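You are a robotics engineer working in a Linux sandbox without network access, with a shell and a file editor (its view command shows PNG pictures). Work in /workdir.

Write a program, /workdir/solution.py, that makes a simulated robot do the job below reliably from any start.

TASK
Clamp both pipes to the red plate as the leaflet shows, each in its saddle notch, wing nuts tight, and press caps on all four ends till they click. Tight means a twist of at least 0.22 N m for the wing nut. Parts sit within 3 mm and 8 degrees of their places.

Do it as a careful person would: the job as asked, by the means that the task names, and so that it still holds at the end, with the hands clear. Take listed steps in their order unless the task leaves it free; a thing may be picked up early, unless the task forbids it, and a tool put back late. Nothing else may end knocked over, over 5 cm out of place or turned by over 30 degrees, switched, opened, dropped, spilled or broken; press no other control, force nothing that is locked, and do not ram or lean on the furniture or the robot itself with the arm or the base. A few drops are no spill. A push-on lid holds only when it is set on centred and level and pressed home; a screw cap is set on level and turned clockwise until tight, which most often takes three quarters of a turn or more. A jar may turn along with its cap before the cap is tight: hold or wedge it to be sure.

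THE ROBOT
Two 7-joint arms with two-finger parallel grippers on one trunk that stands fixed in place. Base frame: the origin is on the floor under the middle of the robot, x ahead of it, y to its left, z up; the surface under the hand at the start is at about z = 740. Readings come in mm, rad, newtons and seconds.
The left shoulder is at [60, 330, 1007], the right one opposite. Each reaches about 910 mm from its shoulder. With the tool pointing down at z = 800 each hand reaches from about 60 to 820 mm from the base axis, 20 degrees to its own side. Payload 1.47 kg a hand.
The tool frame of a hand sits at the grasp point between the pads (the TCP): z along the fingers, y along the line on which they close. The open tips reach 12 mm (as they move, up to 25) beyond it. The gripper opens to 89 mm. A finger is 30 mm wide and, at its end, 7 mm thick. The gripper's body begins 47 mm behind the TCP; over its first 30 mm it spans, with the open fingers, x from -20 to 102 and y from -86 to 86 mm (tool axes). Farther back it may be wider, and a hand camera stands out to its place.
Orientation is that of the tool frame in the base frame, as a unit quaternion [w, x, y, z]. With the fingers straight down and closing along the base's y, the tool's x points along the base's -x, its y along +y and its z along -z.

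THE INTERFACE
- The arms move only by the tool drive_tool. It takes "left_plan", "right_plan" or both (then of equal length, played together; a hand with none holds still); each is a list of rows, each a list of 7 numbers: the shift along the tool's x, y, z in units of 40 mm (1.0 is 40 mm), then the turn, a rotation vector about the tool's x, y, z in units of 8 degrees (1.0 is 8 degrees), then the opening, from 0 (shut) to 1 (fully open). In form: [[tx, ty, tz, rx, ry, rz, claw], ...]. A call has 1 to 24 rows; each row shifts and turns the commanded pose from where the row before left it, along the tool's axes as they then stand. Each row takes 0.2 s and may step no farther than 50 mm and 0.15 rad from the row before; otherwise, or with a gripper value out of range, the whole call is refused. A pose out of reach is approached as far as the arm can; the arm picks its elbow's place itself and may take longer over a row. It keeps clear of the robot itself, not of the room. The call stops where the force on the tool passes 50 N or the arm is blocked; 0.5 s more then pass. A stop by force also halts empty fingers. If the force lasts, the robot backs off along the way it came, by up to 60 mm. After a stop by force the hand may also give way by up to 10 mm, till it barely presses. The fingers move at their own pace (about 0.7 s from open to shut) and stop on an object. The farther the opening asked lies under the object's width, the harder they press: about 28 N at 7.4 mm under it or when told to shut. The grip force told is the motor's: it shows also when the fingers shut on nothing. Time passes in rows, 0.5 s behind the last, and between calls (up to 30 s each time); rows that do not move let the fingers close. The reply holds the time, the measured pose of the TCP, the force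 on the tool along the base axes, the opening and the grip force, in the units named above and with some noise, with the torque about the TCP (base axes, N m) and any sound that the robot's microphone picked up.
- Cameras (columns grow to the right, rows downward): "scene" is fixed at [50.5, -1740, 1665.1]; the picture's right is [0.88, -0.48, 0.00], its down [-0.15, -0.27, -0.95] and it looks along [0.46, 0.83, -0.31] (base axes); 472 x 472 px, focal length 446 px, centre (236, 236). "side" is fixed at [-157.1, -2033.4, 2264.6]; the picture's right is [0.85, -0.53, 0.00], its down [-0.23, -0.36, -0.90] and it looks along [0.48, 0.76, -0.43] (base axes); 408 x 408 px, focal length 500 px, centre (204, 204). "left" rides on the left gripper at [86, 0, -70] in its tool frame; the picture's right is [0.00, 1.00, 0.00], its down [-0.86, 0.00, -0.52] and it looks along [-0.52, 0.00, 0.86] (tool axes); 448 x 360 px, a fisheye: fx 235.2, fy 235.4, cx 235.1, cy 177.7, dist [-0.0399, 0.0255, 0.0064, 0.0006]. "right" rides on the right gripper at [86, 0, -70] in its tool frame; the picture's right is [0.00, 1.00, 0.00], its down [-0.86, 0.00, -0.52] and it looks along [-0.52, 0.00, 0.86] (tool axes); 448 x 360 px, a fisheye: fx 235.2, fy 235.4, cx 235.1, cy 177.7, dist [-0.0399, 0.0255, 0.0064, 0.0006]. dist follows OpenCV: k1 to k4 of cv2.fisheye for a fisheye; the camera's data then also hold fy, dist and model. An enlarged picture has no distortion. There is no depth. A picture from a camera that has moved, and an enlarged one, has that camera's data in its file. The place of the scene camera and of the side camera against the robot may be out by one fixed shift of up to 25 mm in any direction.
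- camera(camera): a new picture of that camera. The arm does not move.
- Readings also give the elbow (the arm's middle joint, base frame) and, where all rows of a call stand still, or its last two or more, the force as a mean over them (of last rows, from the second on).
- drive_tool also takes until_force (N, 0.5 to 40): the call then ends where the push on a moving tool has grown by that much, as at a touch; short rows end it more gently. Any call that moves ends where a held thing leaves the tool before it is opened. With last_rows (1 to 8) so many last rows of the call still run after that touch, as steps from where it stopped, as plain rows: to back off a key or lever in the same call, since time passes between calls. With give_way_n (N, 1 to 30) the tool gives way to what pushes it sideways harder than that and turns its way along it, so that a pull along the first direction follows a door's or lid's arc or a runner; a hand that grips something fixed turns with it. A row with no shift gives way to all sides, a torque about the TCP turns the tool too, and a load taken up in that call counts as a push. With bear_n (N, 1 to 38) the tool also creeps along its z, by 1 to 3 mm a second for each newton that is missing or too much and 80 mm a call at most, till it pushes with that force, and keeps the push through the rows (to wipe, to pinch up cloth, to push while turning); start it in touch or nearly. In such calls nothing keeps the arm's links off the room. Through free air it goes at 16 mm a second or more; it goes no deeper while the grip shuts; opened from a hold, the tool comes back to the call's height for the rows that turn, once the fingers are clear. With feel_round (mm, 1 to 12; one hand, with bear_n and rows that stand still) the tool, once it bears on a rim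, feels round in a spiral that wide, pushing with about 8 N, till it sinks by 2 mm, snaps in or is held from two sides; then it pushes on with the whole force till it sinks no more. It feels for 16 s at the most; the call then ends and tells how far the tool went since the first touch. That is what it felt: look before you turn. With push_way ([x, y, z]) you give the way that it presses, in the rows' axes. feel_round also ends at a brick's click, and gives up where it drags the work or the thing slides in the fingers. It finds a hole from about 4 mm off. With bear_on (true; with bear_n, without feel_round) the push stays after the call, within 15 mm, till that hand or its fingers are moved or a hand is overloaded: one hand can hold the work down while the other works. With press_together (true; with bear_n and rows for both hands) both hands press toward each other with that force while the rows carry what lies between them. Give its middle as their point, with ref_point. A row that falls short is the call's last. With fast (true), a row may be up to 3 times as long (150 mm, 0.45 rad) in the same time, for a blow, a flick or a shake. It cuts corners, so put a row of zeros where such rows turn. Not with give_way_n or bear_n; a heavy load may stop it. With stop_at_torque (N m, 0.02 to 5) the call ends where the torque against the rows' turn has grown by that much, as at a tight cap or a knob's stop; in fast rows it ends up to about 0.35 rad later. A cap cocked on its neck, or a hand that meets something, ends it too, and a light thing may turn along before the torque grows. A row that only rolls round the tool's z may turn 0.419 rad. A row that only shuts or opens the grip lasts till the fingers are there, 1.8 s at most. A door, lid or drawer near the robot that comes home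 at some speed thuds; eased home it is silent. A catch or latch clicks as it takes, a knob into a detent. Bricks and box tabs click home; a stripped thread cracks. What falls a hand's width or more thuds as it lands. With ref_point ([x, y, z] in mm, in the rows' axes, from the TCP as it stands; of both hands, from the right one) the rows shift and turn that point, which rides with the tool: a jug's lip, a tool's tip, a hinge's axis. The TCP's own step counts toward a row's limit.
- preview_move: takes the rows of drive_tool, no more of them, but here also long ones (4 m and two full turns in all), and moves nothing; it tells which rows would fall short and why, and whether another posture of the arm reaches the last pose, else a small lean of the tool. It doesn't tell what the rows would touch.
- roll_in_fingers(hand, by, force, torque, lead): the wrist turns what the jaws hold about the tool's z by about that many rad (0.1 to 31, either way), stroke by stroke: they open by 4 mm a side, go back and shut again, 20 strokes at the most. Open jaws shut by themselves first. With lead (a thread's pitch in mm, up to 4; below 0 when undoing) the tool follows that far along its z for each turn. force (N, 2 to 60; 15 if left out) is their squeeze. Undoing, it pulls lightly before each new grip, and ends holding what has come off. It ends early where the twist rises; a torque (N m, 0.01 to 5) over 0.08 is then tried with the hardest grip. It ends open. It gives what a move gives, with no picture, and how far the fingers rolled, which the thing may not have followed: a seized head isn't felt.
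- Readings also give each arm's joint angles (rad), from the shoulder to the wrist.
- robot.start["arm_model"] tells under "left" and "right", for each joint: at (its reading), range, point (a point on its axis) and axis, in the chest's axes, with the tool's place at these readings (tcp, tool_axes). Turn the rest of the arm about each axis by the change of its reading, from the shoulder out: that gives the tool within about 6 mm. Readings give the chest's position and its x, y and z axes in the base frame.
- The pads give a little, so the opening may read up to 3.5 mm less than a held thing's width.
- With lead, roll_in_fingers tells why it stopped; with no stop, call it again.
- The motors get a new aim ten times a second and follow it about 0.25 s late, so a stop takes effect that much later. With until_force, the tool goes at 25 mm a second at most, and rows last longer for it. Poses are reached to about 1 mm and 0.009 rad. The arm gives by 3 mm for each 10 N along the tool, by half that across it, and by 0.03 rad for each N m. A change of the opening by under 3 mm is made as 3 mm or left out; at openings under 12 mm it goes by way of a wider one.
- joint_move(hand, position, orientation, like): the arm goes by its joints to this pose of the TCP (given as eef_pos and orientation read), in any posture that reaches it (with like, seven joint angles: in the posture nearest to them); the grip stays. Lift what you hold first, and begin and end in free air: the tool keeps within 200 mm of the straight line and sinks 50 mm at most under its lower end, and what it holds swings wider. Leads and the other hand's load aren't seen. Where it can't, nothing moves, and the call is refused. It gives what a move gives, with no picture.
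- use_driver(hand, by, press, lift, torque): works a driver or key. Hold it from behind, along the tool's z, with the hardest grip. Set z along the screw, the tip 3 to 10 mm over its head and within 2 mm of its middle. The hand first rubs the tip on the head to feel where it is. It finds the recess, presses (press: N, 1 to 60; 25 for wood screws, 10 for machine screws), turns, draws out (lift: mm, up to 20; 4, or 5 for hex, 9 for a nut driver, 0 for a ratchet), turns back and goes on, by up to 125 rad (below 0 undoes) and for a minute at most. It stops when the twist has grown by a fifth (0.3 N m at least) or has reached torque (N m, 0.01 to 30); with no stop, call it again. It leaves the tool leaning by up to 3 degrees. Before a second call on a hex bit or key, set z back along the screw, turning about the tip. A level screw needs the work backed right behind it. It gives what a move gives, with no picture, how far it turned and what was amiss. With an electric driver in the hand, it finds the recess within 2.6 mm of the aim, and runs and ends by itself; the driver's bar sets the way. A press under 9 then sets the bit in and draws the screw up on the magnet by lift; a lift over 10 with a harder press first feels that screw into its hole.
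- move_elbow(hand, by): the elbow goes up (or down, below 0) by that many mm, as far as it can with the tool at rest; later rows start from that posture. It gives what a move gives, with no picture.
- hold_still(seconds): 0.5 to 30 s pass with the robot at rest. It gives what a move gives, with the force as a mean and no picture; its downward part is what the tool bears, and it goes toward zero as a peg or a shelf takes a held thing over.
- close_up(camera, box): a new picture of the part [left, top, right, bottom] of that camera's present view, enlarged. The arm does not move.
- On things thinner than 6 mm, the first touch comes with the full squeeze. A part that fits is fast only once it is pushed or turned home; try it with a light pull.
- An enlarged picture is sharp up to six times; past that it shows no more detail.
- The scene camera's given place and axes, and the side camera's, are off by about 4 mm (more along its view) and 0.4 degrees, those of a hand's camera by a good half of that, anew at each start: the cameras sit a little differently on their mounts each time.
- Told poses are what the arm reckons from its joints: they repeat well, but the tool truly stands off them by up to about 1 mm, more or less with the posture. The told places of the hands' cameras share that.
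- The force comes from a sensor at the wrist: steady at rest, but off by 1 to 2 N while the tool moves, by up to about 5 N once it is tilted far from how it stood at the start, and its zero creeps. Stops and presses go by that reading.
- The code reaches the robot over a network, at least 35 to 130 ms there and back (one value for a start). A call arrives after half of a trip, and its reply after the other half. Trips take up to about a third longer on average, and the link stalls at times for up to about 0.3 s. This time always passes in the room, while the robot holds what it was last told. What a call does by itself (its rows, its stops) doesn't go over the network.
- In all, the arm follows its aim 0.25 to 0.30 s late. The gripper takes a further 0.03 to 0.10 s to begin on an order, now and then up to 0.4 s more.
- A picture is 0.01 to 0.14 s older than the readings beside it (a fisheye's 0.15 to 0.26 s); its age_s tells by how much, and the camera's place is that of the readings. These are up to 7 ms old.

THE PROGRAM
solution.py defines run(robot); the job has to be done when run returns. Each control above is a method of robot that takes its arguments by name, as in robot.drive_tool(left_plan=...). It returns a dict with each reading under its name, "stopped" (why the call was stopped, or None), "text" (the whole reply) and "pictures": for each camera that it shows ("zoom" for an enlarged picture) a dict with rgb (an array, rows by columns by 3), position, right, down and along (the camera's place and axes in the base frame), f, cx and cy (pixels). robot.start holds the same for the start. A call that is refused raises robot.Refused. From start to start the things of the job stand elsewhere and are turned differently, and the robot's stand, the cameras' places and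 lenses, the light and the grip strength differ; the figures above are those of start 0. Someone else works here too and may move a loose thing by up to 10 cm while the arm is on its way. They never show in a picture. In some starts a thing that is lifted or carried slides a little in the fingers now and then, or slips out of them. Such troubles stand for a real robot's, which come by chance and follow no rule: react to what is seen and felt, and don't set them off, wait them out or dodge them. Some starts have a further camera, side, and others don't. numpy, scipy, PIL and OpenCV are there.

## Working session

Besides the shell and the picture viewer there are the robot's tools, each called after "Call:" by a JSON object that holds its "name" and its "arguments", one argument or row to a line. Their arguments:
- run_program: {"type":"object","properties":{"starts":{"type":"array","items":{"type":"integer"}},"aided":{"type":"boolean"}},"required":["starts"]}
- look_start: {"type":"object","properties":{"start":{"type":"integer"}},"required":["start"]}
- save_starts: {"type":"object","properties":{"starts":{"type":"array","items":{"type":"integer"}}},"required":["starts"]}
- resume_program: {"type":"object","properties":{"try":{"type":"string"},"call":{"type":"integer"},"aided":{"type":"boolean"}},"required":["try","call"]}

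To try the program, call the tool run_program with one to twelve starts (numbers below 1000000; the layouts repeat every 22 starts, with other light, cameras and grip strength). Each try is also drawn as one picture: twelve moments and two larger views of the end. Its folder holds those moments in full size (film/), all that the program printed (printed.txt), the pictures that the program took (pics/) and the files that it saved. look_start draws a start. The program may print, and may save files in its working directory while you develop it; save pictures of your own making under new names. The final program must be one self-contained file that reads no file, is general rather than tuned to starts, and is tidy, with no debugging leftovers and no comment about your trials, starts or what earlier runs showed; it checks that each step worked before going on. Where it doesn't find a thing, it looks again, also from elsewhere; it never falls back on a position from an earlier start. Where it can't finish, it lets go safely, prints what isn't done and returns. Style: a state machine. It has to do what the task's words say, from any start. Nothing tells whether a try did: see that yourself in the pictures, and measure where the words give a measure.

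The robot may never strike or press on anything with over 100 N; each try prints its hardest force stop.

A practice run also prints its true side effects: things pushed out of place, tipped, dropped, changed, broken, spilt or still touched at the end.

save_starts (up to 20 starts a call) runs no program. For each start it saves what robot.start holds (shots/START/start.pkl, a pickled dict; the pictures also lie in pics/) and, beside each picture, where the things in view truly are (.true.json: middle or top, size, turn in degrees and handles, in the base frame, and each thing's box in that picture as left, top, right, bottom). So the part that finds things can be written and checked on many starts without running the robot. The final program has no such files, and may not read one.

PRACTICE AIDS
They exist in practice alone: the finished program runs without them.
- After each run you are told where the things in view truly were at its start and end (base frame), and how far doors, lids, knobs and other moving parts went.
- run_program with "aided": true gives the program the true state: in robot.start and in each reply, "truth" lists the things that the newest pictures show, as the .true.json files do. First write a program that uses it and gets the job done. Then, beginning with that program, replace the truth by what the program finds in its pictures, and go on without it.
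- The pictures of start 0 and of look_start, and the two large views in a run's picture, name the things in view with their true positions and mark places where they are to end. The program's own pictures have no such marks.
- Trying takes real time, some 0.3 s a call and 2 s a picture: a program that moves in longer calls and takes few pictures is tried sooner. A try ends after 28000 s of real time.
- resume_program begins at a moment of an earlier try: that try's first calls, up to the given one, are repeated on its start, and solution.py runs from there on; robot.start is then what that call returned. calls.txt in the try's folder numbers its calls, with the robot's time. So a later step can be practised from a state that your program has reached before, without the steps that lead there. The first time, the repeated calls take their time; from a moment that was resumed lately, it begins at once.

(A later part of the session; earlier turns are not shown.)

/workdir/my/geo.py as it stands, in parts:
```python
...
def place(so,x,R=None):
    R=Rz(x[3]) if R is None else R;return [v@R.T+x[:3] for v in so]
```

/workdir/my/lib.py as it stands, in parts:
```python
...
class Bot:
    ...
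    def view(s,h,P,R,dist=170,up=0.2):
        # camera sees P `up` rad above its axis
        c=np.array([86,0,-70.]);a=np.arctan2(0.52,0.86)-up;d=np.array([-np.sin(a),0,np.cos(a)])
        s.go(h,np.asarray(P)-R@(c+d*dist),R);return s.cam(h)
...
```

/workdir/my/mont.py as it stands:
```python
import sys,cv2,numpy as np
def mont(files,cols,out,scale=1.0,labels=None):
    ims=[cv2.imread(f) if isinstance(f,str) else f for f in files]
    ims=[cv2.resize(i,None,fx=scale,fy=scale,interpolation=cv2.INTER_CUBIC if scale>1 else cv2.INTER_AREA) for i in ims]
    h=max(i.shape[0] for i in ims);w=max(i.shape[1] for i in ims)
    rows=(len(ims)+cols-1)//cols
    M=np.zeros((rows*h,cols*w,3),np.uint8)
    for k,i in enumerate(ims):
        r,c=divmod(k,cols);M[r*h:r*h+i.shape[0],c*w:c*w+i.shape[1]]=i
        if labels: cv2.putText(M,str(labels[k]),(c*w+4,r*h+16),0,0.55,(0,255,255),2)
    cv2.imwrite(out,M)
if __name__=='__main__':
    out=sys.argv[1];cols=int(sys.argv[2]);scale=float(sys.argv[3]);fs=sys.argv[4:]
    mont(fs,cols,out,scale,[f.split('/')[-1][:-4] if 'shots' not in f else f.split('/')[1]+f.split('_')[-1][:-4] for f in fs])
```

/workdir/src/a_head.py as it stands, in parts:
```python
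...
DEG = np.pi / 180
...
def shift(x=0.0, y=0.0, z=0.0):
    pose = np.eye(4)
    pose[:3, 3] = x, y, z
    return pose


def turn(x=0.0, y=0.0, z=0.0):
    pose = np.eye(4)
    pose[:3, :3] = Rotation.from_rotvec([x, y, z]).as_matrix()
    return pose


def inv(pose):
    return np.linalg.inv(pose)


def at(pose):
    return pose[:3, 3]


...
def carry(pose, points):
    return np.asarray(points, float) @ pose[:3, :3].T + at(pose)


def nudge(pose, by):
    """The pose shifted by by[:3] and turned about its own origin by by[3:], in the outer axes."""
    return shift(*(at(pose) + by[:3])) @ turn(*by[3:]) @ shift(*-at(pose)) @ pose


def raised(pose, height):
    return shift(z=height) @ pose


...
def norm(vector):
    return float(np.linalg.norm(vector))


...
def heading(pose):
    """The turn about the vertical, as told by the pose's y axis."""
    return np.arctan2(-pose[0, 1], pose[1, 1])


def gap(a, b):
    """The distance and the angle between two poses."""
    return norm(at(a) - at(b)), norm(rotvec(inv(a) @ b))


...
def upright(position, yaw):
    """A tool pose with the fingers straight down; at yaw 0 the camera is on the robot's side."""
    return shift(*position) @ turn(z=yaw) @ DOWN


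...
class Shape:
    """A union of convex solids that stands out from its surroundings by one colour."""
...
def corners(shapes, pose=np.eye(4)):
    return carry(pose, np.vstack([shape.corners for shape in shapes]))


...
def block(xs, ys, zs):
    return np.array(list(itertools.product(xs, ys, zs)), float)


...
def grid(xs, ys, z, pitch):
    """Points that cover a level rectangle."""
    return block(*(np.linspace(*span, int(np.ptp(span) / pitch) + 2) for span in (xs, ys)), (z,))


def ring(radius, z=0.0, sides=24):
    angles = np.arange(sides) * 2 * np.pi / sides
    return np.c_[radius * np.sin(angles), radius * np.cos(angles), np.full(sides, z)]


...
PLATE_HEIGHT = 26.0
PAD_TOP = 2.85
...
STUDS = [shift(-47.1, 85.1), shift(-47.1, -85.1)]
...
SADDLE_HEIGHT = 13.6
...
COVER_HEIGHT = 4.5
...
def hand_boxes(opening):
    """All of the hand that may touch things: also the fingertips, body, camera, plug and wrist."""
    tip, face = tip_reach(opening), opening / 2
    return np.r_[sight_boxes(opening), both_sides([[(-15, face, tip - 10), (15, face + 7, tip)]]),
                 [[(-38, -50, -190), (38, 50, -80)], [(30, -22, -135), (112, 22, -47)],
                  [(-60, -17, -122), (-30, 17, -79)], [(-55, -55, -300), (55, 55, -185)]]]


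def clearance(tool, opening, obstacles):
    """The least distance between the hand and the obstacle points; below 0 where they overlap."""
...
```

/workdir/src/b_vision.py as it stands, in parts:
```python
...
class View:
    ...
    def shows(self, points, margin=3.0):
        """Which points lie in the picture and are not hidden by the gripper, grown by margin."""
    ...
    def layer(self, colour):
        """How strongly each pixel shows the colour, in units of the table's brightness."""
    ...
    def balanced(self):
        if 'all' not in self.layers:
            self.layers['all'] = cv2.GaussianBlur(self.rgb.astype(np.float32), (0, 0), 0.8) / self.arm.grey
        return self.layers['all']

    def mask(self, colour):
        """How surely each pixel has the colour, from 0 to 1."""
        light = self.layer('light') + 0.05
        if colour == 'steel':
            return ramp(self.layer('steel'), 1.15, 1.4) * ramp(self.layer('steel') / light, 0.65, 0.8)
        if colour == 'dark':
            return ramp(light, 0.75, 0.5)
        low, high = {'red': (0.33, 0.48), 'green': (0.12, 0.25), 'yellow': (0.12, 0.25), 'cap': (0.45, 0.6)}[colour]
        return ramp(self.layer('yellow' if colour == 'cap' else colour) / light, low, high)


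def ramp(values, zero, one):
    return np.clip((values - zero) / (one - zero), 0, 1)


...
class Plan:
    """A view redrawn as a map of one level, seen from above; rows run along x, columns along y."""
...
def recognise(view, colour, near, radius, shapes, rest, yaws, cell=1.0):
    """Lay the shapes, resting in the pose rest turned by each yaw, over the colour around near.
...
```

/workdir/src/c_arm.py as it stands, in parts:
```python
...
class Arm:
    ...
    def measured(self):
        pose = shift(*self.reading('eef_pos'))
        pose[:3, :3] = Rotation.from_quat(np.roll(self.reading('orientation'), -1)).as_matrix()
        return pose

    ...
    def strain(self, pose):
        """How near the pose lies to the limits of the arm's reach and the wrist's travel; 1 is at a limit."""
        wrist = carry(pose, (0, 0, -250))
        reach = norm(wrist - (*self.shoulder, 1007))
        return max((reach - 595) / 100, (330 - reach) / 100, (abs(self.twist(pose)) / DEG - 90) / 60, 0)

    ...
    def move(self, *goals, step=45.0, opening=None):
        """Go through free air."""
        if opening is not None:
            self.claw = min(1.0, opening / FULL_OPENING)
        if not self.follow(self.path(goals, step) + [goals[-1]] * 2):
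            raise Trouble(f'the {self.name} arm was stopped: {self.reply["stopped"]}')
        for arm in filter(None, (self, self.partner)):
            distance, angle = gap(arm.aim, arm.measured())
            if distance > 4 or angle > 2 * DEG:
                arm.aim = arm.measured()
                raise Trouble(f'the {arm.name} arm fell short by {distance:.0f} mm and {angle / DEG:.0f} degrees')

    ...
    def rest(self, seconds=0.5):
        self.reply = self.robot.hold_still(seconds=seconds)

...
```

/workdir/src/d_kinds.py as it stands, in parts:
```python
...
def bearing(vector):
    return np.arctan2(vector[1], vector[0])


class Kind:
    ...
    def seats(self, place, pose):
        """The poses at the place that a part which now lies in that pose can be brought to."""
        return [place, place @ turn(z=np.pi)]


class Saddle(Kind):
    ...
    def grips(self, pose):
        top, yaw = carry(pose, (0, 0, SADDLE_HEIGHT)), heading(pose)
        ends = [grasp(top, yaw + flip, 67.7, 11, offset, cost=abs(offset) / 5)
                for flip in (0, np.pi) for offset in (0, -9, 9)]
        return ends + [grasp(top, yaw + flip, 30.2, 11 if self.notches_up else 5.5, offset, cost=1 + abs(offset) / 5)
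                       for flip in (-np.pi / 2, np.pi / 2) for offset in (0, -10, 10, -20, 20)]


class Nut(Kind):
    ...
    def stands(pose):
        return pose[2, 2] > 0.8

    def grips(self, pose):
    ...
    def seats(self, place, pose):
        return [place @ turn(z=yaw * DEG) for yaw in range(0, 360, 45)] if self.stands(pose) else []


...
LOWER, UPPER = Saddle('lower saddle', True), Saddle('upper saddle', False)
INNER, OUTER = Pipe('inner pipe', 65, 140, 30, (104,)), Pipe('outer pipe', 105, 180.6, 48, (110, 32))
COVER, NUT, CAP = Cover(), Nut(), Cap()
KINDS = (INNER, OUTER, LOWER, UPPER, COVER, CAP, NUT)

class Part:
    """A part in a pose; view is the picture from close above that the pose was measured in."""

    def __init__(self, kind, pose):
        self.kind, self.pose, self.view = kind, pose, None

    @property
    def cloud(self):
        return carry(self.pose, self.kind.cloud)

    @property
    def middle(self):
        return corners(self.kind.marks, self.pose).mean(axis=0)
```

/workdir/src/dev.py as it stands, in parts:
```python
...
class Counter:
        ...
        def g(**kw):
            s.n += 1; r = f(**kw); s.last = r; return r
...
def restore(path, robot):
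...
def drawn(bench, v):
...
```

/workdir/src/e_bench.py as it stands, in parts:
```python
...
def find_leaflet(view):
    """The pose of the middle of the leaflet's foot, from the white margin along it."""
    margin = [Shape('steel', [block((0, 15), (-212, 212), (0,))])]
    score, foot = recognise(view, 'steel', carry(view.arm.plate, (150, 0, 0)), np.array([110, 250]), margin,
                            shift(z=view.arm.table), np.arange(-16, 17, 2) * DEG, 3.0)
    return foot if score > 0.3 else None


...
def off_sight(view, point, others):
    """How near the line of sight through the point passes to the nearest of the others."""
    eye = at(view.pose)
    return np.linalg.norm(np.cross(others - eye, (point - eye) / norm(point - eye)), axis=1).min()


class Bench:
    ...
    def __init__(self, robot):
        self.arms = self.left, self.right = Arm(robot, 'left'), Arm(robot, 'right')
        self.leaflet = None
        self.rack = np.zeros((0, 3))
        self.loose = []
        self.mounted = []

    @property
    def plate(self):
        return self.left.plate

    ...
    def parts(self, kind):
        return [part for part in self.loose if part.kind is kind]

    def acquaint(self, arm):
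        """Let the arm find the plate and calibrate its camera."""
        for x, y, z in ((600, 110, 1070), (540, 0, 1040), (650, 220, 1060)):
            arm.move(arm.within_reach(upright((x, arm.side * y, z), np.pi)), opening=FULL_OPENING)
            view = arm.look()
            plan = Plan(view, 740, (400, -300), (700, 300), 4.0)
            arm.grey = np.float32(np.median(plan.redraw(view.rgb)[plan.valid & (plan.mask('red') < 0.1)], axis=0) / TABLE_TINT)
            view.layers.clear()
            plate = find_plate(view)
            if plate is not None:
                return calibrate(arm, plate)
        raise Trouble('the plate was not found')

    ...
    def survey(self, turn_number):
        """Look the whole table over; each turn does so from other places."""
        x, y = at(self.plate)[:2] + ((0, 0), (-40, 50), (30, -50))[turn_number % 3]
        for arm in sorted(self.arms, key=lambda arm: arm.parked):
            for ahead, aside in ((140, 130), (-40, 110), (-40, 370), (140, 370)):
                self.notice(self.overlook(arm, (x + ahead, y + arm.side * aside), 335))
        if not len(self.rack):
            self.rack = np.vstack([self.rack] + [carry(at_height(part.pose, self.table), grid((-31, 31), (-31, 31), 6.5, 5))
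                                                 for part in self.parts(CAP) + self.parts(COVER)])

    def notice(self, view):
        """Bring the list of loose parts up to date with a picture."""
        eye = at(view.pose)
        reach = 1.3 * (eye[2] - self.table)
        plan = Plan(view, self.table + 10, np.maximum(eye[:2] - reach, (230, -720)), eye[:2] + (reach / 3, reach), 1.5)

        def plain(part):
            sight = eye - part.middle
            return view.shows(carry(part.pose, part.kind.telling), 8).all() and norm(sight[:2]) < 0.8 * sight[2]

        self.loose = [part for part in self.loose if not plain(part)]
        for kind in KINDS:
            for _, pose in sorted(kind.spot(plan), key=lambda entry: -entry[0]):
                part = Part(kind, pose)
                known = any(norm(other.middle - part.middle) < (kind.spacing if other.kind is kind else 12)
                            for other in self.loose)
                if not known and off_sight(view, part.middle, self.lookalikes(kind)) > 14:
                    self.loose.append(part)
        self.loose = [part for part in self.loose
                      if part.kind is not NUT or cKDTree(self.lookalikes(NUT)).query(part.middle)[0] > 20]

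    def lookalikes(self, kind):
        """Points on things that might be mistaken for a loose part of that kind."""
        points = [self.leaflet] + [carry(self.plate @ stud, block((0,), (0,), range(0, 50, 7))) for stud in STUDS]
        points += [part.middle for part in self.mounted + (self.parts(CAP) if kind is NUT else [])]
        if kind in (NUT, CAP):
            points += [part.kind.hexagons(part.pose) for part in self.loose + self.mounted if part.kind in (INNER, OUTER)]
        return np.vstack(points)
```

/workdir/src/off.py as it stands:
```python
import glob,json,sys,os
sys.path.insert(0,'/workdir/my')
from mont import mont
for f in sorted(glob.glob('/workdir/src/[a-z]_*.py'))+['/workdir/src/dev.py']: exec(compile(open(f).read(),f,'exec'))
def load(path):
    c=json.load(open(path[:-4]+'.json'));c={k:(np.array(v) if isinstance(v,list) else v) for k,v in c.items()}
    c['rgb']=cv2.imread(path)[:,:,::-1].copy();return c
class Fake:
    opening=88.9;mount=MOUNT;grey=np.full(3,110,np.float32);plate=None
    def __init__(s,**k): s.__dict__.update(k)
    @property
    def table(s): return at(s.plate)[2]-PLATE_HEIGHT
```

Call:
{"name": "run_program", "arguments": {
  "starts": [0,2,3,4,6,7,8,9,10,13,17,19]
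}}

```text
start 0: the program ran to its end; ended at 126 s after 74 calls; force stops 0; side effects: none; picture: runs/014_start0/film.png
truly, at the start (base frame, mm): 
truly, at the end (base frame, mm): 
left touch 771.34 vision 766.81 diff 4.53 f -0.02 mount [ 0.36  0.55 -3.86] w 19.9
right touch 771.05 vision 766.74 diff 4.31 f 0.26 mount [ 0.25  2.54 -3.74] w 19.9
[1, 1, 2, 2, 2, 4, 2] 74 leaflet [ 228. -233.  -26.] [199. 190. -26.]

start 2: the program ran to its end; ended at 128 s after 73 calls; force stops 0; side effects: none; picture: runs/014_start2/film.png
truly, at the start (base frame, mm): 
truly, at the end (base frame, mm): 
left touch 771.29 vision 767.36 diff 3.94 f 0.1 mount [-1.01  1.33  5.09] w 20.0
right touch 770.41 vision 766.15 diff 4.26 f 0.54 mount [-0.05 -2.01  0.02] w 20.0
[1, 1, 2, 2, 2, 4, 2] 73 leaflet [ 233. -115.  -27.] [188. 307. -27.]

start 3: the program ran to its end; ended at 123 s after 74 calls; force stops 0; side effects: none; picture: runs/014_start3/film.png
truly, at the start (base frame, mm): 
truly, at the end (base frame, mm): 
left touch 771.27 vision 767.07 diff 4.2 f 0.05 mount [ 2.45 -1.16 -0.26] w 20.0
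right touch 769.73 vision 765.29 diff 4.44 f 0.36 mount [-0.32  1.81  1.84] w 20.0
[1, 1, 2, 2, 2, 4, 2] 74 leaflet [ 205. -120.  -28.] [205. 304. -28.]

start 4: the program ran to its end; ended at 124 s after 73 calls; force stops 0; side effects: none; picture: runs/014_start4/film.png
truly, at the start (base frame, mm): 
truly, at the end (base frame, mm): 
left touch 771.18 vision 767.05 diff 4.13 f 0.33 mount [-1.23  2.7  -2.59] w 19.9
right touch 770.48 vision 766.0 diff 4.48 f 0.35 mount [-1.4  -0.22 -1.48] w 19.9
[1, 1, 2, 2, 2, 4, 3] 73 leaflet [ 218. -333.  -27.] [203.  91. -27.]

start 6: the program ran to its end; ended at 122 s after 73 calls; force stops 0; side effects: none; picture: runs/014_start6/film.png
truly, at the start (base frame, mm): 
truly, at the end (base frame, mm): 
left touch 775.22 vision 767.29 diff 7.93 f 0.59 mount [-2.68 -1.67 -4.52] w 19.6
right touch 770.52 vision 765.97 diff 4.55 f 0.31 mount [-0.57  0.56  1.9 ] w 20.0
[1, 1, 2, 2, 2, 4, 2] 73 leaflet [ 181. -281.  -27.] [225. 141. -27.]

start 7: the program ran to its end; ended at 129 s after 73 calls; force stops 0; side effects: none; picture: runs/014_start7/film.png
truly, at the start (base frame, mm): 
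truly, at the end (base frame, mm): 
left touch 770.99 vision 766.55 diff 4.44 f 0.36 mount [0.74 1.01 1.41] w 20.0
right touch 770.3 vision 765.87 diff 4.43 f 0.35 mount [-0.74  2.13  3.85] w 20.0
[1, 1, 2, 2, 2, 4, 2] 73 leaflet [ 183. -276.  -27.] [168. 147. -27.]

start 8: the program ran to its end; ended at 122 s after 74 calls; force stops 0; side effects: none; picture: runs/014_start8/film.png
truly, at the start (base frame, mm): 
truly, at the end (base frame, mm): 
left touch 771.36 vision 767.31 diff 4.05 f 0.12 mount [ 0.74  0.18 -0.72] w 20.1
right touch 770.43 vision 766.31 diff 4.12 f -0.21 mount [-0.05 -1.   -0.54] w 20.1
[1, 1, 2, 2, 2, 4, 2] 74 leaflet [ 201. -219.  -27.] [230. 204. -27.]

start 9: the program ran to its end; ended at 89 s after 58 calls; force stops 0; side effects: none; picture: runs/014_start9/film.png
truly, at the start (base frame, mm): 
truly, at the end (base frame, mm): 
left touch 771.29 vision 767.41 diff 3.88 f 0.27 mount [-1.75  1.24 -0.83] w 20.0
right touch 770.81 vision 766.49 diff 4.31 f 0.32 mount [-1.   -0.34 -1.69] w 20.0
EXC Trouble the leaflet was not found ['run:1189', 'run:1210', 'locate_leaflet:1028']

start 10: the program ran to its end; ended at 127 s after 73 calls; force stops 0; side effects: none; picture: runs/014_start10/film.png
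truly, at the start (base frame, mm): 
truly, at the end (base frame, mm): 
left touch 771.35 vision 767.16 diff 4.19 f 0.15 mount [2.06 1.29 0.89] w 19.9
right touch 769.78 vision 765.47 diff 4.32 f 0.25 mount [-0.65  0.69  4.13] w 19.9
[1, 1, 2, 2, 1, 4, 2] 73 leaflet [ 222. -244.  -28.] [222. 180. -28.]

start 13: the program ran to its end; ended at 9 s after 3 calls; force stops 0; side effects: none; picture: runs/014_start13/film.png
truly, at the start (base frame, mm): 
truly, at the end (base frame, mm): 
EXC Trouble the left arm fell short by 4 mm and 0 degrees ['run:1189', 'run:1209', 'acquaint:1010', 'move:619']

start 17: the program ran to its end; ended at 127 s after 73 calls; force stops 0; side effects: none; picture: runs/014_start17/film.png
truly, at the start (base frame, mm): 
truly, at the end (base frame, mm): 
left touch 771.36 vision 767.04 diff 4.32 f 0.19 mount [-0.56  2.73  1.53] w 20.0
right touch 770.25 vision 766.19 diff 4.05 f 0.07 mount [ 0.52 -2.31  0.79] w 20.0
[1, 1, 2, 2, 2, 4, 2] 73 leaflet [ 238. -258.  -27.] [208. 165. -27.]

start 19: the program ran to its end; ended at 130 s after 74 calls; force stops 0; side effects: none; picture: runs/014_start19/film.png
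truly, at the start (base frame, mm): 
truly, at the end (base frame, mm): 
left touch 771.93 vision 767.63 diff 4.3 f 0.56 mount [-0.01 -1.61  0.72] w 19.9
right touch 771.33 vision 767.44 diff 3.89 f 0.27 mount [ 0.47 -1.89 -0.67] w 19.9
[1, 1, 2, 2, 2, 4, 2] 74 leaflet [ 143. -278.  -26.] [172. 145. -26.]
```

```bash
cd /workdir/src; cat > t.py <<'EOF'
exec(open('off.py').read())
for s in (0,1,2,3,13,17):
    st=pickle.load(open(f'/workdir/shots/{s}/start.pkl','rb'));print(s,st['chest position'],st['arm_model']['left']['point'][:2],st['arm_model']['right']['point'][1])
print(st['arm_model']['left']['range'])
ims=[cv2.imread(f) for f in sorted(glob.glob('/workdir/runs/014_start9/pics/*_right.png'))[-3:]]
ims+=[cv2.imread('/workdir/runs/014_start4/tiles00.png')[450*r:450*r+360,450*c:450*c+448] for r,c in ((0,0),(0,1),(0,2))]
ims+=[cv2.imread('/workdir/runs/014_start10/tiles00.png')[450*r:450*r+360,450*c:450*c+448] for r,c in ((0,2),(0,3),(1,2))]
mont(ims,3,'/workdir/my/a.png')
b,views=restore(f'/workdir/runs/014_start4/bench.pkl',None);print([at(p.pose) for p in b.parts(NUT)])
EOF
python3 t.py; tail -3 ../runs/014_start13/calls.txt | cut -c1-400
```

```text
0 [0.0, 0.0, 1006.8] [[60.0, 330.0, 0.0], [60.0, 330.0, 0.0]] [60.0, -330.0, 0.0]
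1 [-0.0, 0.0, 1007.1] [[60.0, 330.0, 0.0], [60.0, 330.0, 0.0]] [60.0, -330.0, 0.0]
2 [0.0, 0.1, 1007.1] [[60.0, 330.0, 0.0], [60.0, 330.0, 0.0]] [60.0, -330.0, 0.0]
3 [-0.1, -0.0, 1007.0] [[60.0, 330.0, 0.0], [60.0, 330.0, 0.0]] [60.0, -330.0, 0.0]
13 [-0.0, 0.1, 1007.2] [[60.0, 330.0, 0.0], [60.0, 330.0, 0.0]] [60.0, -330.0, 0.0]
17 [0.1, -0.0, 1007.0] [[60.0, 330.0, 0.0], [60.0, 330.0, 0.0]] [60.0, -330.0, 0.0]
[[-3.05433, 3.05433], [-2.02458, 2.05949], [-3.05433, 3.05433], [-0.05236, 3.15905], [-3.05433, 3.05433], [-1.65806, 3.10669], [-3.05433, 3.05433]]
[array([ 528.15, -309.59,  749.37]), array([ 537.88, -104.56,  749.37]), array([482.68,  66.39, 749.37])]
1 3.3 s joint_move
2 6.5 s joint_move
3 9.4 s drive_tool
```

View /workdir/my/a.png

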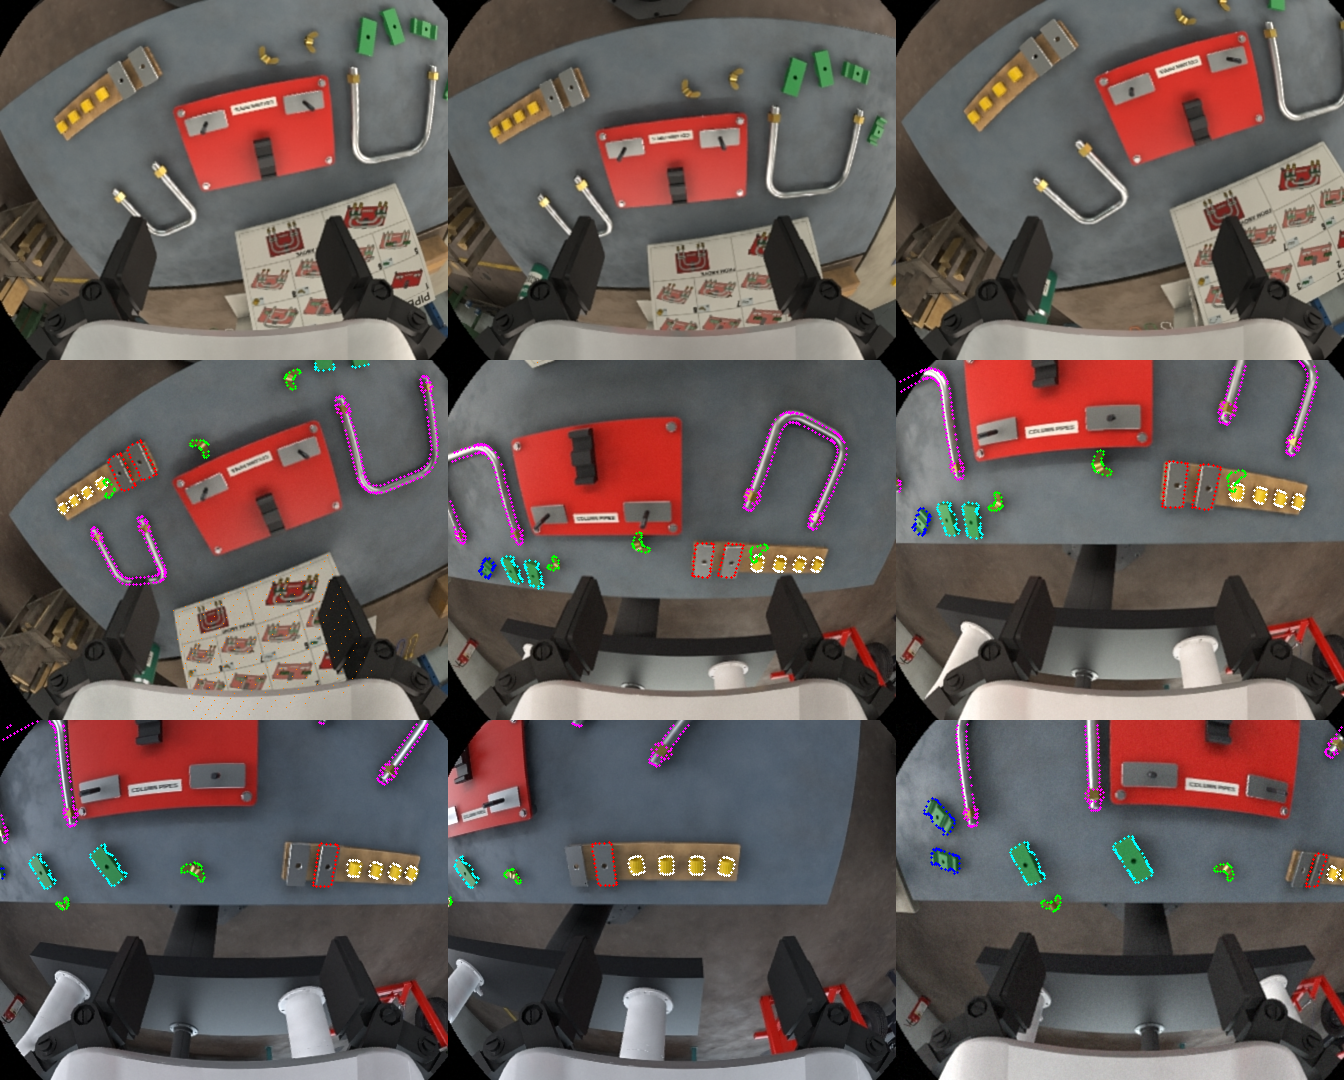

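```bash
cd /workdir/src; python3 - <<'EOF'
s=open('b_vision.py').read()
s=s.replace("""        if colour == 'steel':
            return ramp(self.layer('steel'), 1.15, 1.4) * ramp(self.layer('steel') / light, 0.65, 0.8)
        if colour == 'dark':
            return ramp(light, 0.75, 0.5)
""","""        if colour == 'paper':
            return ramp(self.balanced()[..., 0], 0.9, 1.5) * ramp(self.layer('steel') / light, 0.6, 0.75)
""")
open('b_vision.py','w').write(s)

s=open('c_arm.py').read()
s=s.replace('''        for arm in filter(None, (self, self.partner)):
            distance, angle = gap(arm.aim, arm.measured())
''','''        for arm in filter(None, (self, self.partner)):
            if gap(arm.aim, arm.measured())[0] > 2:
                arm.rest()
            distance, angle = gap(arm.aim, arm.measured())
''')
open('c_arm.py','w').write(s)

s=open('d_kinds.py').read()
a=s.index('class Part:')
s=s[:a]+'''class Part:
    """A part in a pose, spotted from that far away; view is the close picture that it was measured in."""

    def __init__(self, kind, pose, distance=0.0):
        self.kind, self.pose, self.distance, self.view = kind, pose, distance, None

    @property
    def cloud(self):
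        return carry(self.pose, self.kind.cloud)

    @property
    def middle(self):
        return corners(self.kind.marks, self.pose).mean(axis=0)


Step = namedtuple('Step', 'kind place')

PIPE_PLACE = shift(-117.5, 0, 16.8)
STACK_TOP = 35.0
STEPS = ([Step(LOWER, raised(stud, PAD_TOP)) for stud in STUDS]
         + [Step(INNER, PIPE_PLACE), Step(OUTER, PIPE_PLACE)]
         + [Step(UPPER, raised(stud, STACK_TOP - COVER_HEIGHT - SADDLE_HEIGHT)) for stud in STUDS]
         + [Step(COVER, raised(stud, STACK_TOP - COVER_HEIGHT)) for stud in STUDS]
         + [Step(NUT, raised(stud, STACK_TOP)) for stud in STUDS]
         + [Step(CAP, PIPE_PLACE @ shift(-18, y)) for y in (105, 65, -65, -105)])
FINISHED_CLOUD = np.vstack([carry(step.place, step.kind.cloud) for step in STEPS])
'''
open('d_kinds.py','w').write(s)

s=open('e_bench.py').read()
s=s.replace("Shape('steel', [block((0, 15)","Shape('paper', [block((0, 15)").replace("recognise(view, 'steel', carry","recognise(view, 'paper', carry").replace("score > 0.3 else","score > 0.15 else")
a=s.index('    def notice(self');b=s.index('    def lookalikes')
s=s[:a]+'''    def notice(self, view, close=False):
        """Add the parts that show in the view; a close view also tells which ones are gone."""
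        eye = at(view.pose)
        reach = 1.3 * (eye[2] - self.table)
        plan = Plan(view, self.table + 10, np.maximum(eye[:2] - reach, (230, -720)), eye[:2] + (reach / 3, reach), 1.5)
        if close:
            self.loose = [part for part in self.loose if norm((eye - part.middle)[:2]) > 0.6 * reach
                          or not view.shows(carry(part.pose, part.kind.telling), 8).all()]
        for kind in KINDS:
            for _, pose in sorted(kind.spot(plan), key=lambda entry: -entry[0]):
                hidden = not view.shows(carry(pose, kind.telling), 8).all()
                part = Part(kind, pose, norm(eye - at(pose)) + 300 * hidden)
                same = [other for other in self.loose
                        if norm(other.middle - part.middle) < (kind.spacing if other.kind is kind else 12)]
                if (all(type(other.kind) is type(kind) and part.distance < other.distance - 5 for other in same)
                        and off_sight(view, part.middle, self.lookalikes(kind)) > 14):
                    self.loose = [other for other in self.loose if other not in same] + [part]
        others = cKDTree(self.lookalikes(NUT))
        self.loose = [part for part in self.loose if part.kind is not NUT or others.query(part.middle)[0] > 20]

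'''+s[b:]
s=s.replace('''        points += [part.middle for part in self.mounted + (self.parts(CAP) if kind is NUT else [])]
''','''        points += [part.middle for part in self.mounted]
        if kind is NUT:
            points += [part.middle + ring(14, -8, 8) for part in self.parts(CAP)]
''')
s=s.replace('''        x, y = at(self.plate)[:2] + ((0, 0), (-40, 50), (30, -50))[turn_number % 3]
''','''        self.loose = []
        x, y = at(self.plate)[:2] + ((0, 0), (-40, 50), (30, -50))[turn_number % 3]
''')
s=s.replace('''    def acquaint(self''','''    def free_spots(self, besides, room):
        """Points of the table with so much room round them, now and when the job is done."""
        spots = carry(self.plate, grid((-215, 60), (-480, 480), -PLATE_HEIGHT, 20))
        taken = [self.obstacles(besides), carry(self.plate, FINISHED_CLOUD)]
        taken += [carry(pipe.pose, grid((0, 140), (-65, 65), 0, 20)) for pipe in self.parts(INNER) + self.parts(OUTER)]
        return spots[cKDTree(np.vstack(taken)[:, :2]).query(spots[:, :2])[0] > room]

    def acquaint(self''')
open('e_bench.py','w').write(s)
EOF
cat > f_plan.py <<'EOF'


# ---------------------------------------------------------------- choosing grips

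# An arm's grip number index on a part, approached with the fingers slack wider than the part.
Hold = namedtuple('Hold', 'arm index slack cost')
# The holds to take a part with, the pose to bring it to, and the state that does so.
Move = namedtuple('Move', 'holds goal state')

NUT_LEAN = 65 * DEG


def grip_of(hold, part):
    return part.kind.grips(part.pose)[hold.index]


def holds_for(bench, part, besides):
    """The holds that can be taken on the part without touching anything but besides, cheapest first."""
    obstacles, holds = bench.obstacles(besides), []
    for arm, (index, grip) in itertools.product(bench.arms, enumerate(part.kind.grips(part.pose))):
        far_leg = part.kind is OUTER and carry(inv(part.pose), at(grip.tool))[1] * arm.side < 0
        if arm.strain(grip.tool) < 1 and not far_leg:
            for slack in (14, 7):
                room = min(clearance(grip.tool, grip.width + extra, obstacles) for extra in (0, slack))
                if room > 0.8:
                    habit = 3 if part.view and part.view.arm is not arm else 0
                    cost = grip.cost + max(0, 6 - room) + (14 - slack) / 3 + 3 * arm.strain(grip.tool) + habit
                    holds.append(Hold(arm, index, slack, cost))
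    return sorted(holds, key=lambda hold: hold.cost)


def cost_at(hold, part, goal, obstacles, least_room):
    """What it costs to bring the part to the goal with that hold; infinite where it cannot be done."""
    grip = grip_of(hold, part)
    tool = goal @ inv(part.pose) @ grip.tool
    if hold.arm.strain(tool) > 1 or min(clearance(tool, grip.width + extra, obstacles) for extra in (0, 8)) < least_room:
        return np.inf
    return hold.cost + 3 * hold.arm.strain(tool)


def direct_move(bench, part, place, besides):
    """The best way from where the part lies straight to its place; the outer pipe takes both hands."""
    obstacles = bench.obstacles(besides)
    ways = sorted(((cost_at(hold, part, goal, obstacles, 0.2), hold, goal) for hold in holds_for(bench, part, besides)
                   for goal in part.kind.seats(hold.arm.plate @ place, part.pose)), key=lambda way: way[0])
    ways = [way for way in ways if way[0] < np.inf]
    if part.kind is OUTER:
        ways = [next((way for way in ways if way[1].arm is arm), None) for arm in bench.arms]
        return Move([way[1] for way in ways], ways[0][2], 'lay_pipe') if all(ways) else None
    state = {INNER: 'lay_pipe', NUT: 'start_nut', CAP: 'press_cap'}.get(part.kind, 'slip_on')
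    return Move([ways[0][1]], ways[0][2], state) if ways else None


def landing(part, hold, spot, tool):
    """The pose in which the part touches the table at the spot, with the tool turned as given."""
    pose = tool @ inv(grip_of(hold, part).tool) @ part.pose
    points = corners(part.kind.shapes, pose)
    return shift(*(spot - (*points.mean(axis=0)[:2], points[:, 2].min()))) @ pose


def stand_up_move(bench, nut):
    """A way to tip a lying nut onto its foot at a free spot, with the hand leaning far over."""
    obstacles, spots = bench.obstacles(nut), bench.free_spots(nut, 55)
    holds = [hold for hold in holds_for(bench, nut, nut) if grip_of(hold, nut).tool[:3, 0] @ nut.pose[:3, 2] > 0.9]
    for hold in holds[:4]:
        arm = hold.arm
        for spot in sorted(spots, key=lambda spot: abs(norm(spot[:2] - arm.shoulder) - 530)):
            for swing in (0, -20 * DEG, 20 * DEG):
                tool = turn(z=bearing(spot[:2] - arm.shoulder) + swing) @ turn(y=-NUT_LEAN) @ upright((0, 0, 0), np.pi)
                goal = landing(nut, hold, spot, tool)
                if (cost_at(hold, nut, goal, obstacles, 12) < np.inf and norm(spot[:2] - arm.shoulder) < 660
                        and lowest(goal @ inv(nut.pose) @ grip_of(hold, nut).tool, 38.6) > bench.table + 1):
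                    return Move([hold], goal, 'set_down')
    return None


def lowest(tool, opening):
    return min(carry(tool, block(*box.T))[:, 2].min() for box in hand_boxes(opening))


def relay_move(bench, part, place):
    """A way to a free spot; from there the part can go straight to the place, if one is given."""
    obstacles = bench.obstacles(part)
    spots = sorted(bench.free_spots(part, 55), key=lambda spot: norm(spot[:2] - (400, 0)))[:120:3]
    for hold, spot, yaw in itertools.product(holds_for(bench, part, part)[:3], spots, (np.pi, np.pi / 2, -np.pi / 2)):
        tool = grip_of(hold, part).tool
        goal = landing(part, hold, spot, turn(z=yaw - heading(tool)) @ tool)
        if cost_at(hold, part, goal, obstacles, 8) < np.inf and (
                place is None or direct_move(bench, Part(part.kind, goal), place, part)):
            return Move([hold], goal, 'set_down')
    return None


def slide_move(bench, pipe, place):
    """A way to slide a pipe over the table to where it can be taken to its place."""
    obstacles = bench.obstacles(pipe)
    tree = cKDTree(obstacles)
    room = min(8, tree.query(pipe.cloud)[0].min() - 1)
    ways = np.array([(x, y, 0, 0, 0, -share * heading(pipe.pose))
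                     for x in range(-90, 61, 15) for y in range(-120, 121, 15) for share in (0, 1)])
    for hold in holds_for(bench, pipe, pipe)[:2]:
        for way in sorted(ways, key=lambda way: norm(way * (1.5, 1, 0, 0, 0, 100))):
            goal, beyond = nudge(pipe.pose, way), nudge(pipe.pose, way * (1 + 12 / max(norm(way), 1)))
            if (all(tree.query(carry(nudge(pipe.pose, way * share), pipe.kind.cloud[::3]))[0].min() > room
                    for share in np.linspace(0.2, 1.2, 6)) and cost_at(hold, pipe, beyond, obstacles, 3) < np.inf
                    and all(direct_move(bench, Part(pipe.kind, pose), place, pipe) for pose in (goal, beyond))):
                return Move([hold], beyond, 'slide')
    return None


def choose_move(bench, part, place):
    """The next move that brings the part nearer to its place; a nut without a place is only set aside."""
    if part.kind is NUT and not NUT.stands(part.pose):
        return stand_up_move(bench, part) or relay_move(bench, part, None)
    if place is None:
        return relay_move(bench, part, None)
    indirect = slide_move if part.kind in (INNER, OUTER) else relay_move
    return direct_move(bench, part, place, part) or indirect(bench, part, place)
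EOF
cat > t.py <<'EOF'
exec(open('off.py').read())
for s in [int(a) for a in sys.argv[1:]]:
    b,views=restore(f'/workdir/runs/014_start{s}/bench.pkl',None)
    b.loose=[];t=time.time()
    for v in views[1:]: b.notice(v)
    out=[f'{s} {[len(b.parts(k)) for k in KINDS]} {time.time()-t:.0f}s']
    for step in [Step(NUT,None)]*2+STEPS:
        for it in range(3):
            t=time.time()
            cands=[p for p in b.parts(step.kind) if step.place is not None or not NUT.stands(p.pose)]
            part=min(cands,key=lambda p:norm(p.middle-(at(b.plate@step.place) if step.place is not None else at(b.plate))))
            if step.kind is CAP and part.pose[0,0]<0: part.pose=part.pose@turn(z=np.pi)
            m=choose_move(b,part,step.place)
            if m is None: out.append(f'{step.kind.name[:3]}:NONE');b.loose.remove(part);break
            out.append(f"{step.kind.name[:3]}:{''.join(h.arm.name[0].upper()+str(h.index)+'c%.0f'%h.cost for h in m.holds)}"+('' if m.state not in('set_down','slide') else f'>{m.state[:2]}{at(m.goal)[:2].round().astype(int).tolist()}')+(f'({time.time()-t:.0f}s)' if time.time()-t>3 else ''))
            if m.state in('set_down','slide'):
                part.pose=m.goal
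                if step.kind is NUT and m.goal[2,2]>.8: part.pose=shift(*at(m.goal)[:2],b.table)
                if step.place is None: break
            else:
                b.loose.remove(part);b.mounted.append(Part(step.kind,m.goal));break
    print(' '.join(out))
EOF
(python3 t.py 0 2 3 4 6 > /tmp/a.txt 2>&1 &  python3 t.py 7 8 10 17 19 > /tmp/b.txt 2>&1; wait; cat /tmp/a.txt /tmp/b.txt)
```

```text
0 [1, 1, 2, 2, 2, 4, 2] 10s win:R9c7>se[392, -37] win:L0c0>se[604, 480] low:L3c0 low:L0c0 inn:R3c0 out:L3c1R10c11 upp:L11c1 upp:L3c0 cov:L0c1 cov:L0c2 win:R0c0>se[585, -361] win:NONE win:NONE cap:R1c6 cap:R1c4 cap:R1c2 cap:R1c0
2 [1, 1, 2, 2, 2, 4, 2] 10s win:L0c0>se[360, -107] win:L11c3>se[343, -180] low:L3c0 low:L0c0 inn:R3c1 out:L0c0R9c2 upp:L0c0 upp:R3c0 cov:NONE cov:R4c1 win:NONE win:L0c0>se[574, 224] win:NONE cap:R1c5 cap:R1c7 cap:R1c1 cap:R1c2
3 [1, 1, 2, 2, 2, 4, 2] 9s win:L0c0>se[339, -123] win:L0c1>se[553, 460] low:L3c0 low:L3c0 inn:R4c2 out:L0c0R10c5 upp:L0c0 upp:L0c0 cov:L0c3 cov:L0c4 win:NONE win:NONE cap:R1c2 cap:R1c2 cap:R1c2 cap:R1c2
4 [1, 1, 2, 2, 2, 4, 2] 9s win:R11c3>se[442, 7] win:L0c0>se[438, -78] low:L3c0 low:NONE inn:R4c2 out:L3c1R10c5 upp:L0c0 upp:R3c2 cov:R4c1 cov:R4c1 win:L0c0>se[556, 157] win:NONE win:NONE cap:R1c1 cap:R1c2 cap:R1c2 cap:R1c1
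6 [1, 1, 3, 2, 2, 4, 2] 8s win:L8c3>se[392, -147](3s) win:R0c0>se[586, -567] low:NONE low:R3c2 inn:R3c0 out:L3c1R9c2 upp:R3c0 upp:R3c1 cov:R0c1 cov:R0c1 win:L0c0>se[585, 273] win:NONE win:NONE cap:R1c2 cap:R1c2 cap:R1c2 cap:R1c1
7 [1, 1, 2, 2, 2, 4, 2] 10s win:L0c0>se[390, -77] win:R0c1>se[547, -529] low:L3c0 low:L3c0 inn:R3c1 out:L0c0R9c4 upp:L0c0 upp:R3c2 cov:NONE cov:R4c5 win:NONE win:NONE cap:R1c1 cap:R1c1 cap:R1c4 cap:R1c1
8 [1, 1, 2, 2, 2, 4, 2] 9s win:L12c7>se[364, -13] win:L8c3>se[344, -108] low:L11c1 low:L3c1 inn:R0c0 out:L0c0R9c4 upp:L11c1 upp:L0c0 cov:R4c1 cov:R4c1 win:L0c0>se[556, 157] win:NONE win:R0c0>se[577, -431] win:NONE cap:R1c3 cap:R1c3 cap:R1c2 cap:R1c1
10 [1, 1, 2, 2, 2, 4, 2] 9s win:R0c1>se[585, -488] win:L0c0>se[390, -75] low:L0c0 low:L0c0 inn:R3c1 out:L0c0>sl[531, 241] out:L0c0R9c4 upp:L13c3 upp:R0c2 cov:L0c4 cov:R4c1 win:NONE win:NONE cap:R1c3 cap:R1c2 cap:R1c3 cap:R1c2
Traceback (most recent call last):
  File "/workdir/src/t.py", line 11, in <module>
    part=min(cands,key=lambda p:norm(p.middle-(at(b.plate@step.place) if step.place is not None else at(b.plate))))
ValueError: min() iterable argument is empty
```

```bash
cd /workdir/src; cat > t2.py <<'EOF'
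exec(open('off.py').read())
def get(s):
    b,views=restore(f'/workdir/runs/014_start{s}/bench.pkl',None)
    b.loose=[]
    for v in views[1:]: b.notice(v)
    return b,views
ims=[]
for s,k in ((2,COVER),(7,COVER),(4,LOWER),(6,LOWER),(17,NUT)):
    b,views=get(s)
    for p in b.parts(k):
        ob=b.obstacles(p)
        print(s,at(p.pose),round(heading(p.pose)/DEG),[(round(clearance(g.tool,g.width+7,ob),1),round(min(a.strain(g.tool) for a in b.arms),1)) for g in k.grips(p.pose)][:8], len(b.free_spots(p,55)))
    ims+=[drawn(b,views[i])[:260] for i in ((2,3) if k is COVER else (6,7) if k is LOWER else (1,5))]
mont(ims,4,'/workdir/my/a.png')
EOF
python3 t2.py | sed 's/np.float64//g'
```

```text
2 [ 426.96 -230.11  753.65] 72 [((-2.7), (0.6)), ((-3.0), (0.6)), ((4.8), 0), ((7.1), 0), ((-2.7), 0), ((-3.0), 0), ((4.8), (0.9)), ((7.1), (0.9))] 150
2 [ 412.28 -277.11  753.65] 72 [((9.2), (0.4)), ((10.9), (0.4)), ((4.8), 0), ((7.1), 0), ((9.2), 0), ((10.9), 0), ((4.8), (1.1)), ((7.1), (1.1))] 149
7 [ 479.44 -149.62  753.37] 84 [((-2.9), 0.4), ((-3.3), 0.4), ((5.3), 0), ((7.6), 0), ((-2.9), 0), ((-3.3), 0), ((5.3), (0.8)), ((7.6), (0.8))] 100
7 [ 475.04 -198.    753.37] 84 [((1.1), (0.4)), ((1.1), (0.4)), ((5.3), 0), ((7.6), 0), ((1.1), 0), ((1.1), 0), ((5.3), 0.8), ((7.6), 0.8)] 99
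4 [561.46 475.78 741.05] 40 [(20.0, (1.1)), (20.0, (1.1)), (20.0, (1.1)), (20.0, 0), (20.0, 0), (20.0, 0), (20.0, (0.4)), (20.0, (0.4))] 53
4 [460.81 309.13 741.05] 40 [(20.0, (0.8)), (20.0, (0.8)), (20.0, (0.8)), (20.0, 0), (20.0, 0), (20.0, 0), (20.0, (0.7)), (20.0, (0.7))] 64
6 [424.01  15.56 739.97] 70 [((-3.4), 0), ((-3.4), 0), ((-3.4), 0), ((-3.4), 0), ((-3.4), 0), ((-3.4), 0), ((-0.0), (0.4)), ((-0.0), (0.4))] 72
6 [601.54 346.42 741.29] 80 [(20.0, (0.2)), (20.0, (0.2)), (20.0, (0.2)), (20.0, 0), (20.0, 0), (20.0, 0), (20.0, (1.3)), (20.0, (1.3))] 86
6 [433.84 220.9  741.29] 80 [(20.0, 0), (20.0, 0), (20.0, 0), (20.0, (0.1)), (20.0, (0.1)), (20.0, (0.1)), (20.0, 0.7), (20.0, 0.7)] 88
17 [ 721.8  -130.4   748.52] 160 [((-5.3), (0.9)), ((-5.8), (0.9)), ((-3.7), (0.9)), ((-1.9), 0.9), ((-2.3), 0.9), ((-1.9), 0.9), ((-5.3), 0.8), ((-5.8), 0.8)] 57
17 [ 511.1  -212.6   748.52] -120 [((-1.9), (0.7)), ((-1.4), (0.7)), ((-4.2), (0.7)), ((-5.1), (0.7)), ((-5.4), 0), ((-5.1), 0), ((-1.9), 0), ((-1.4), 0)] 57
```

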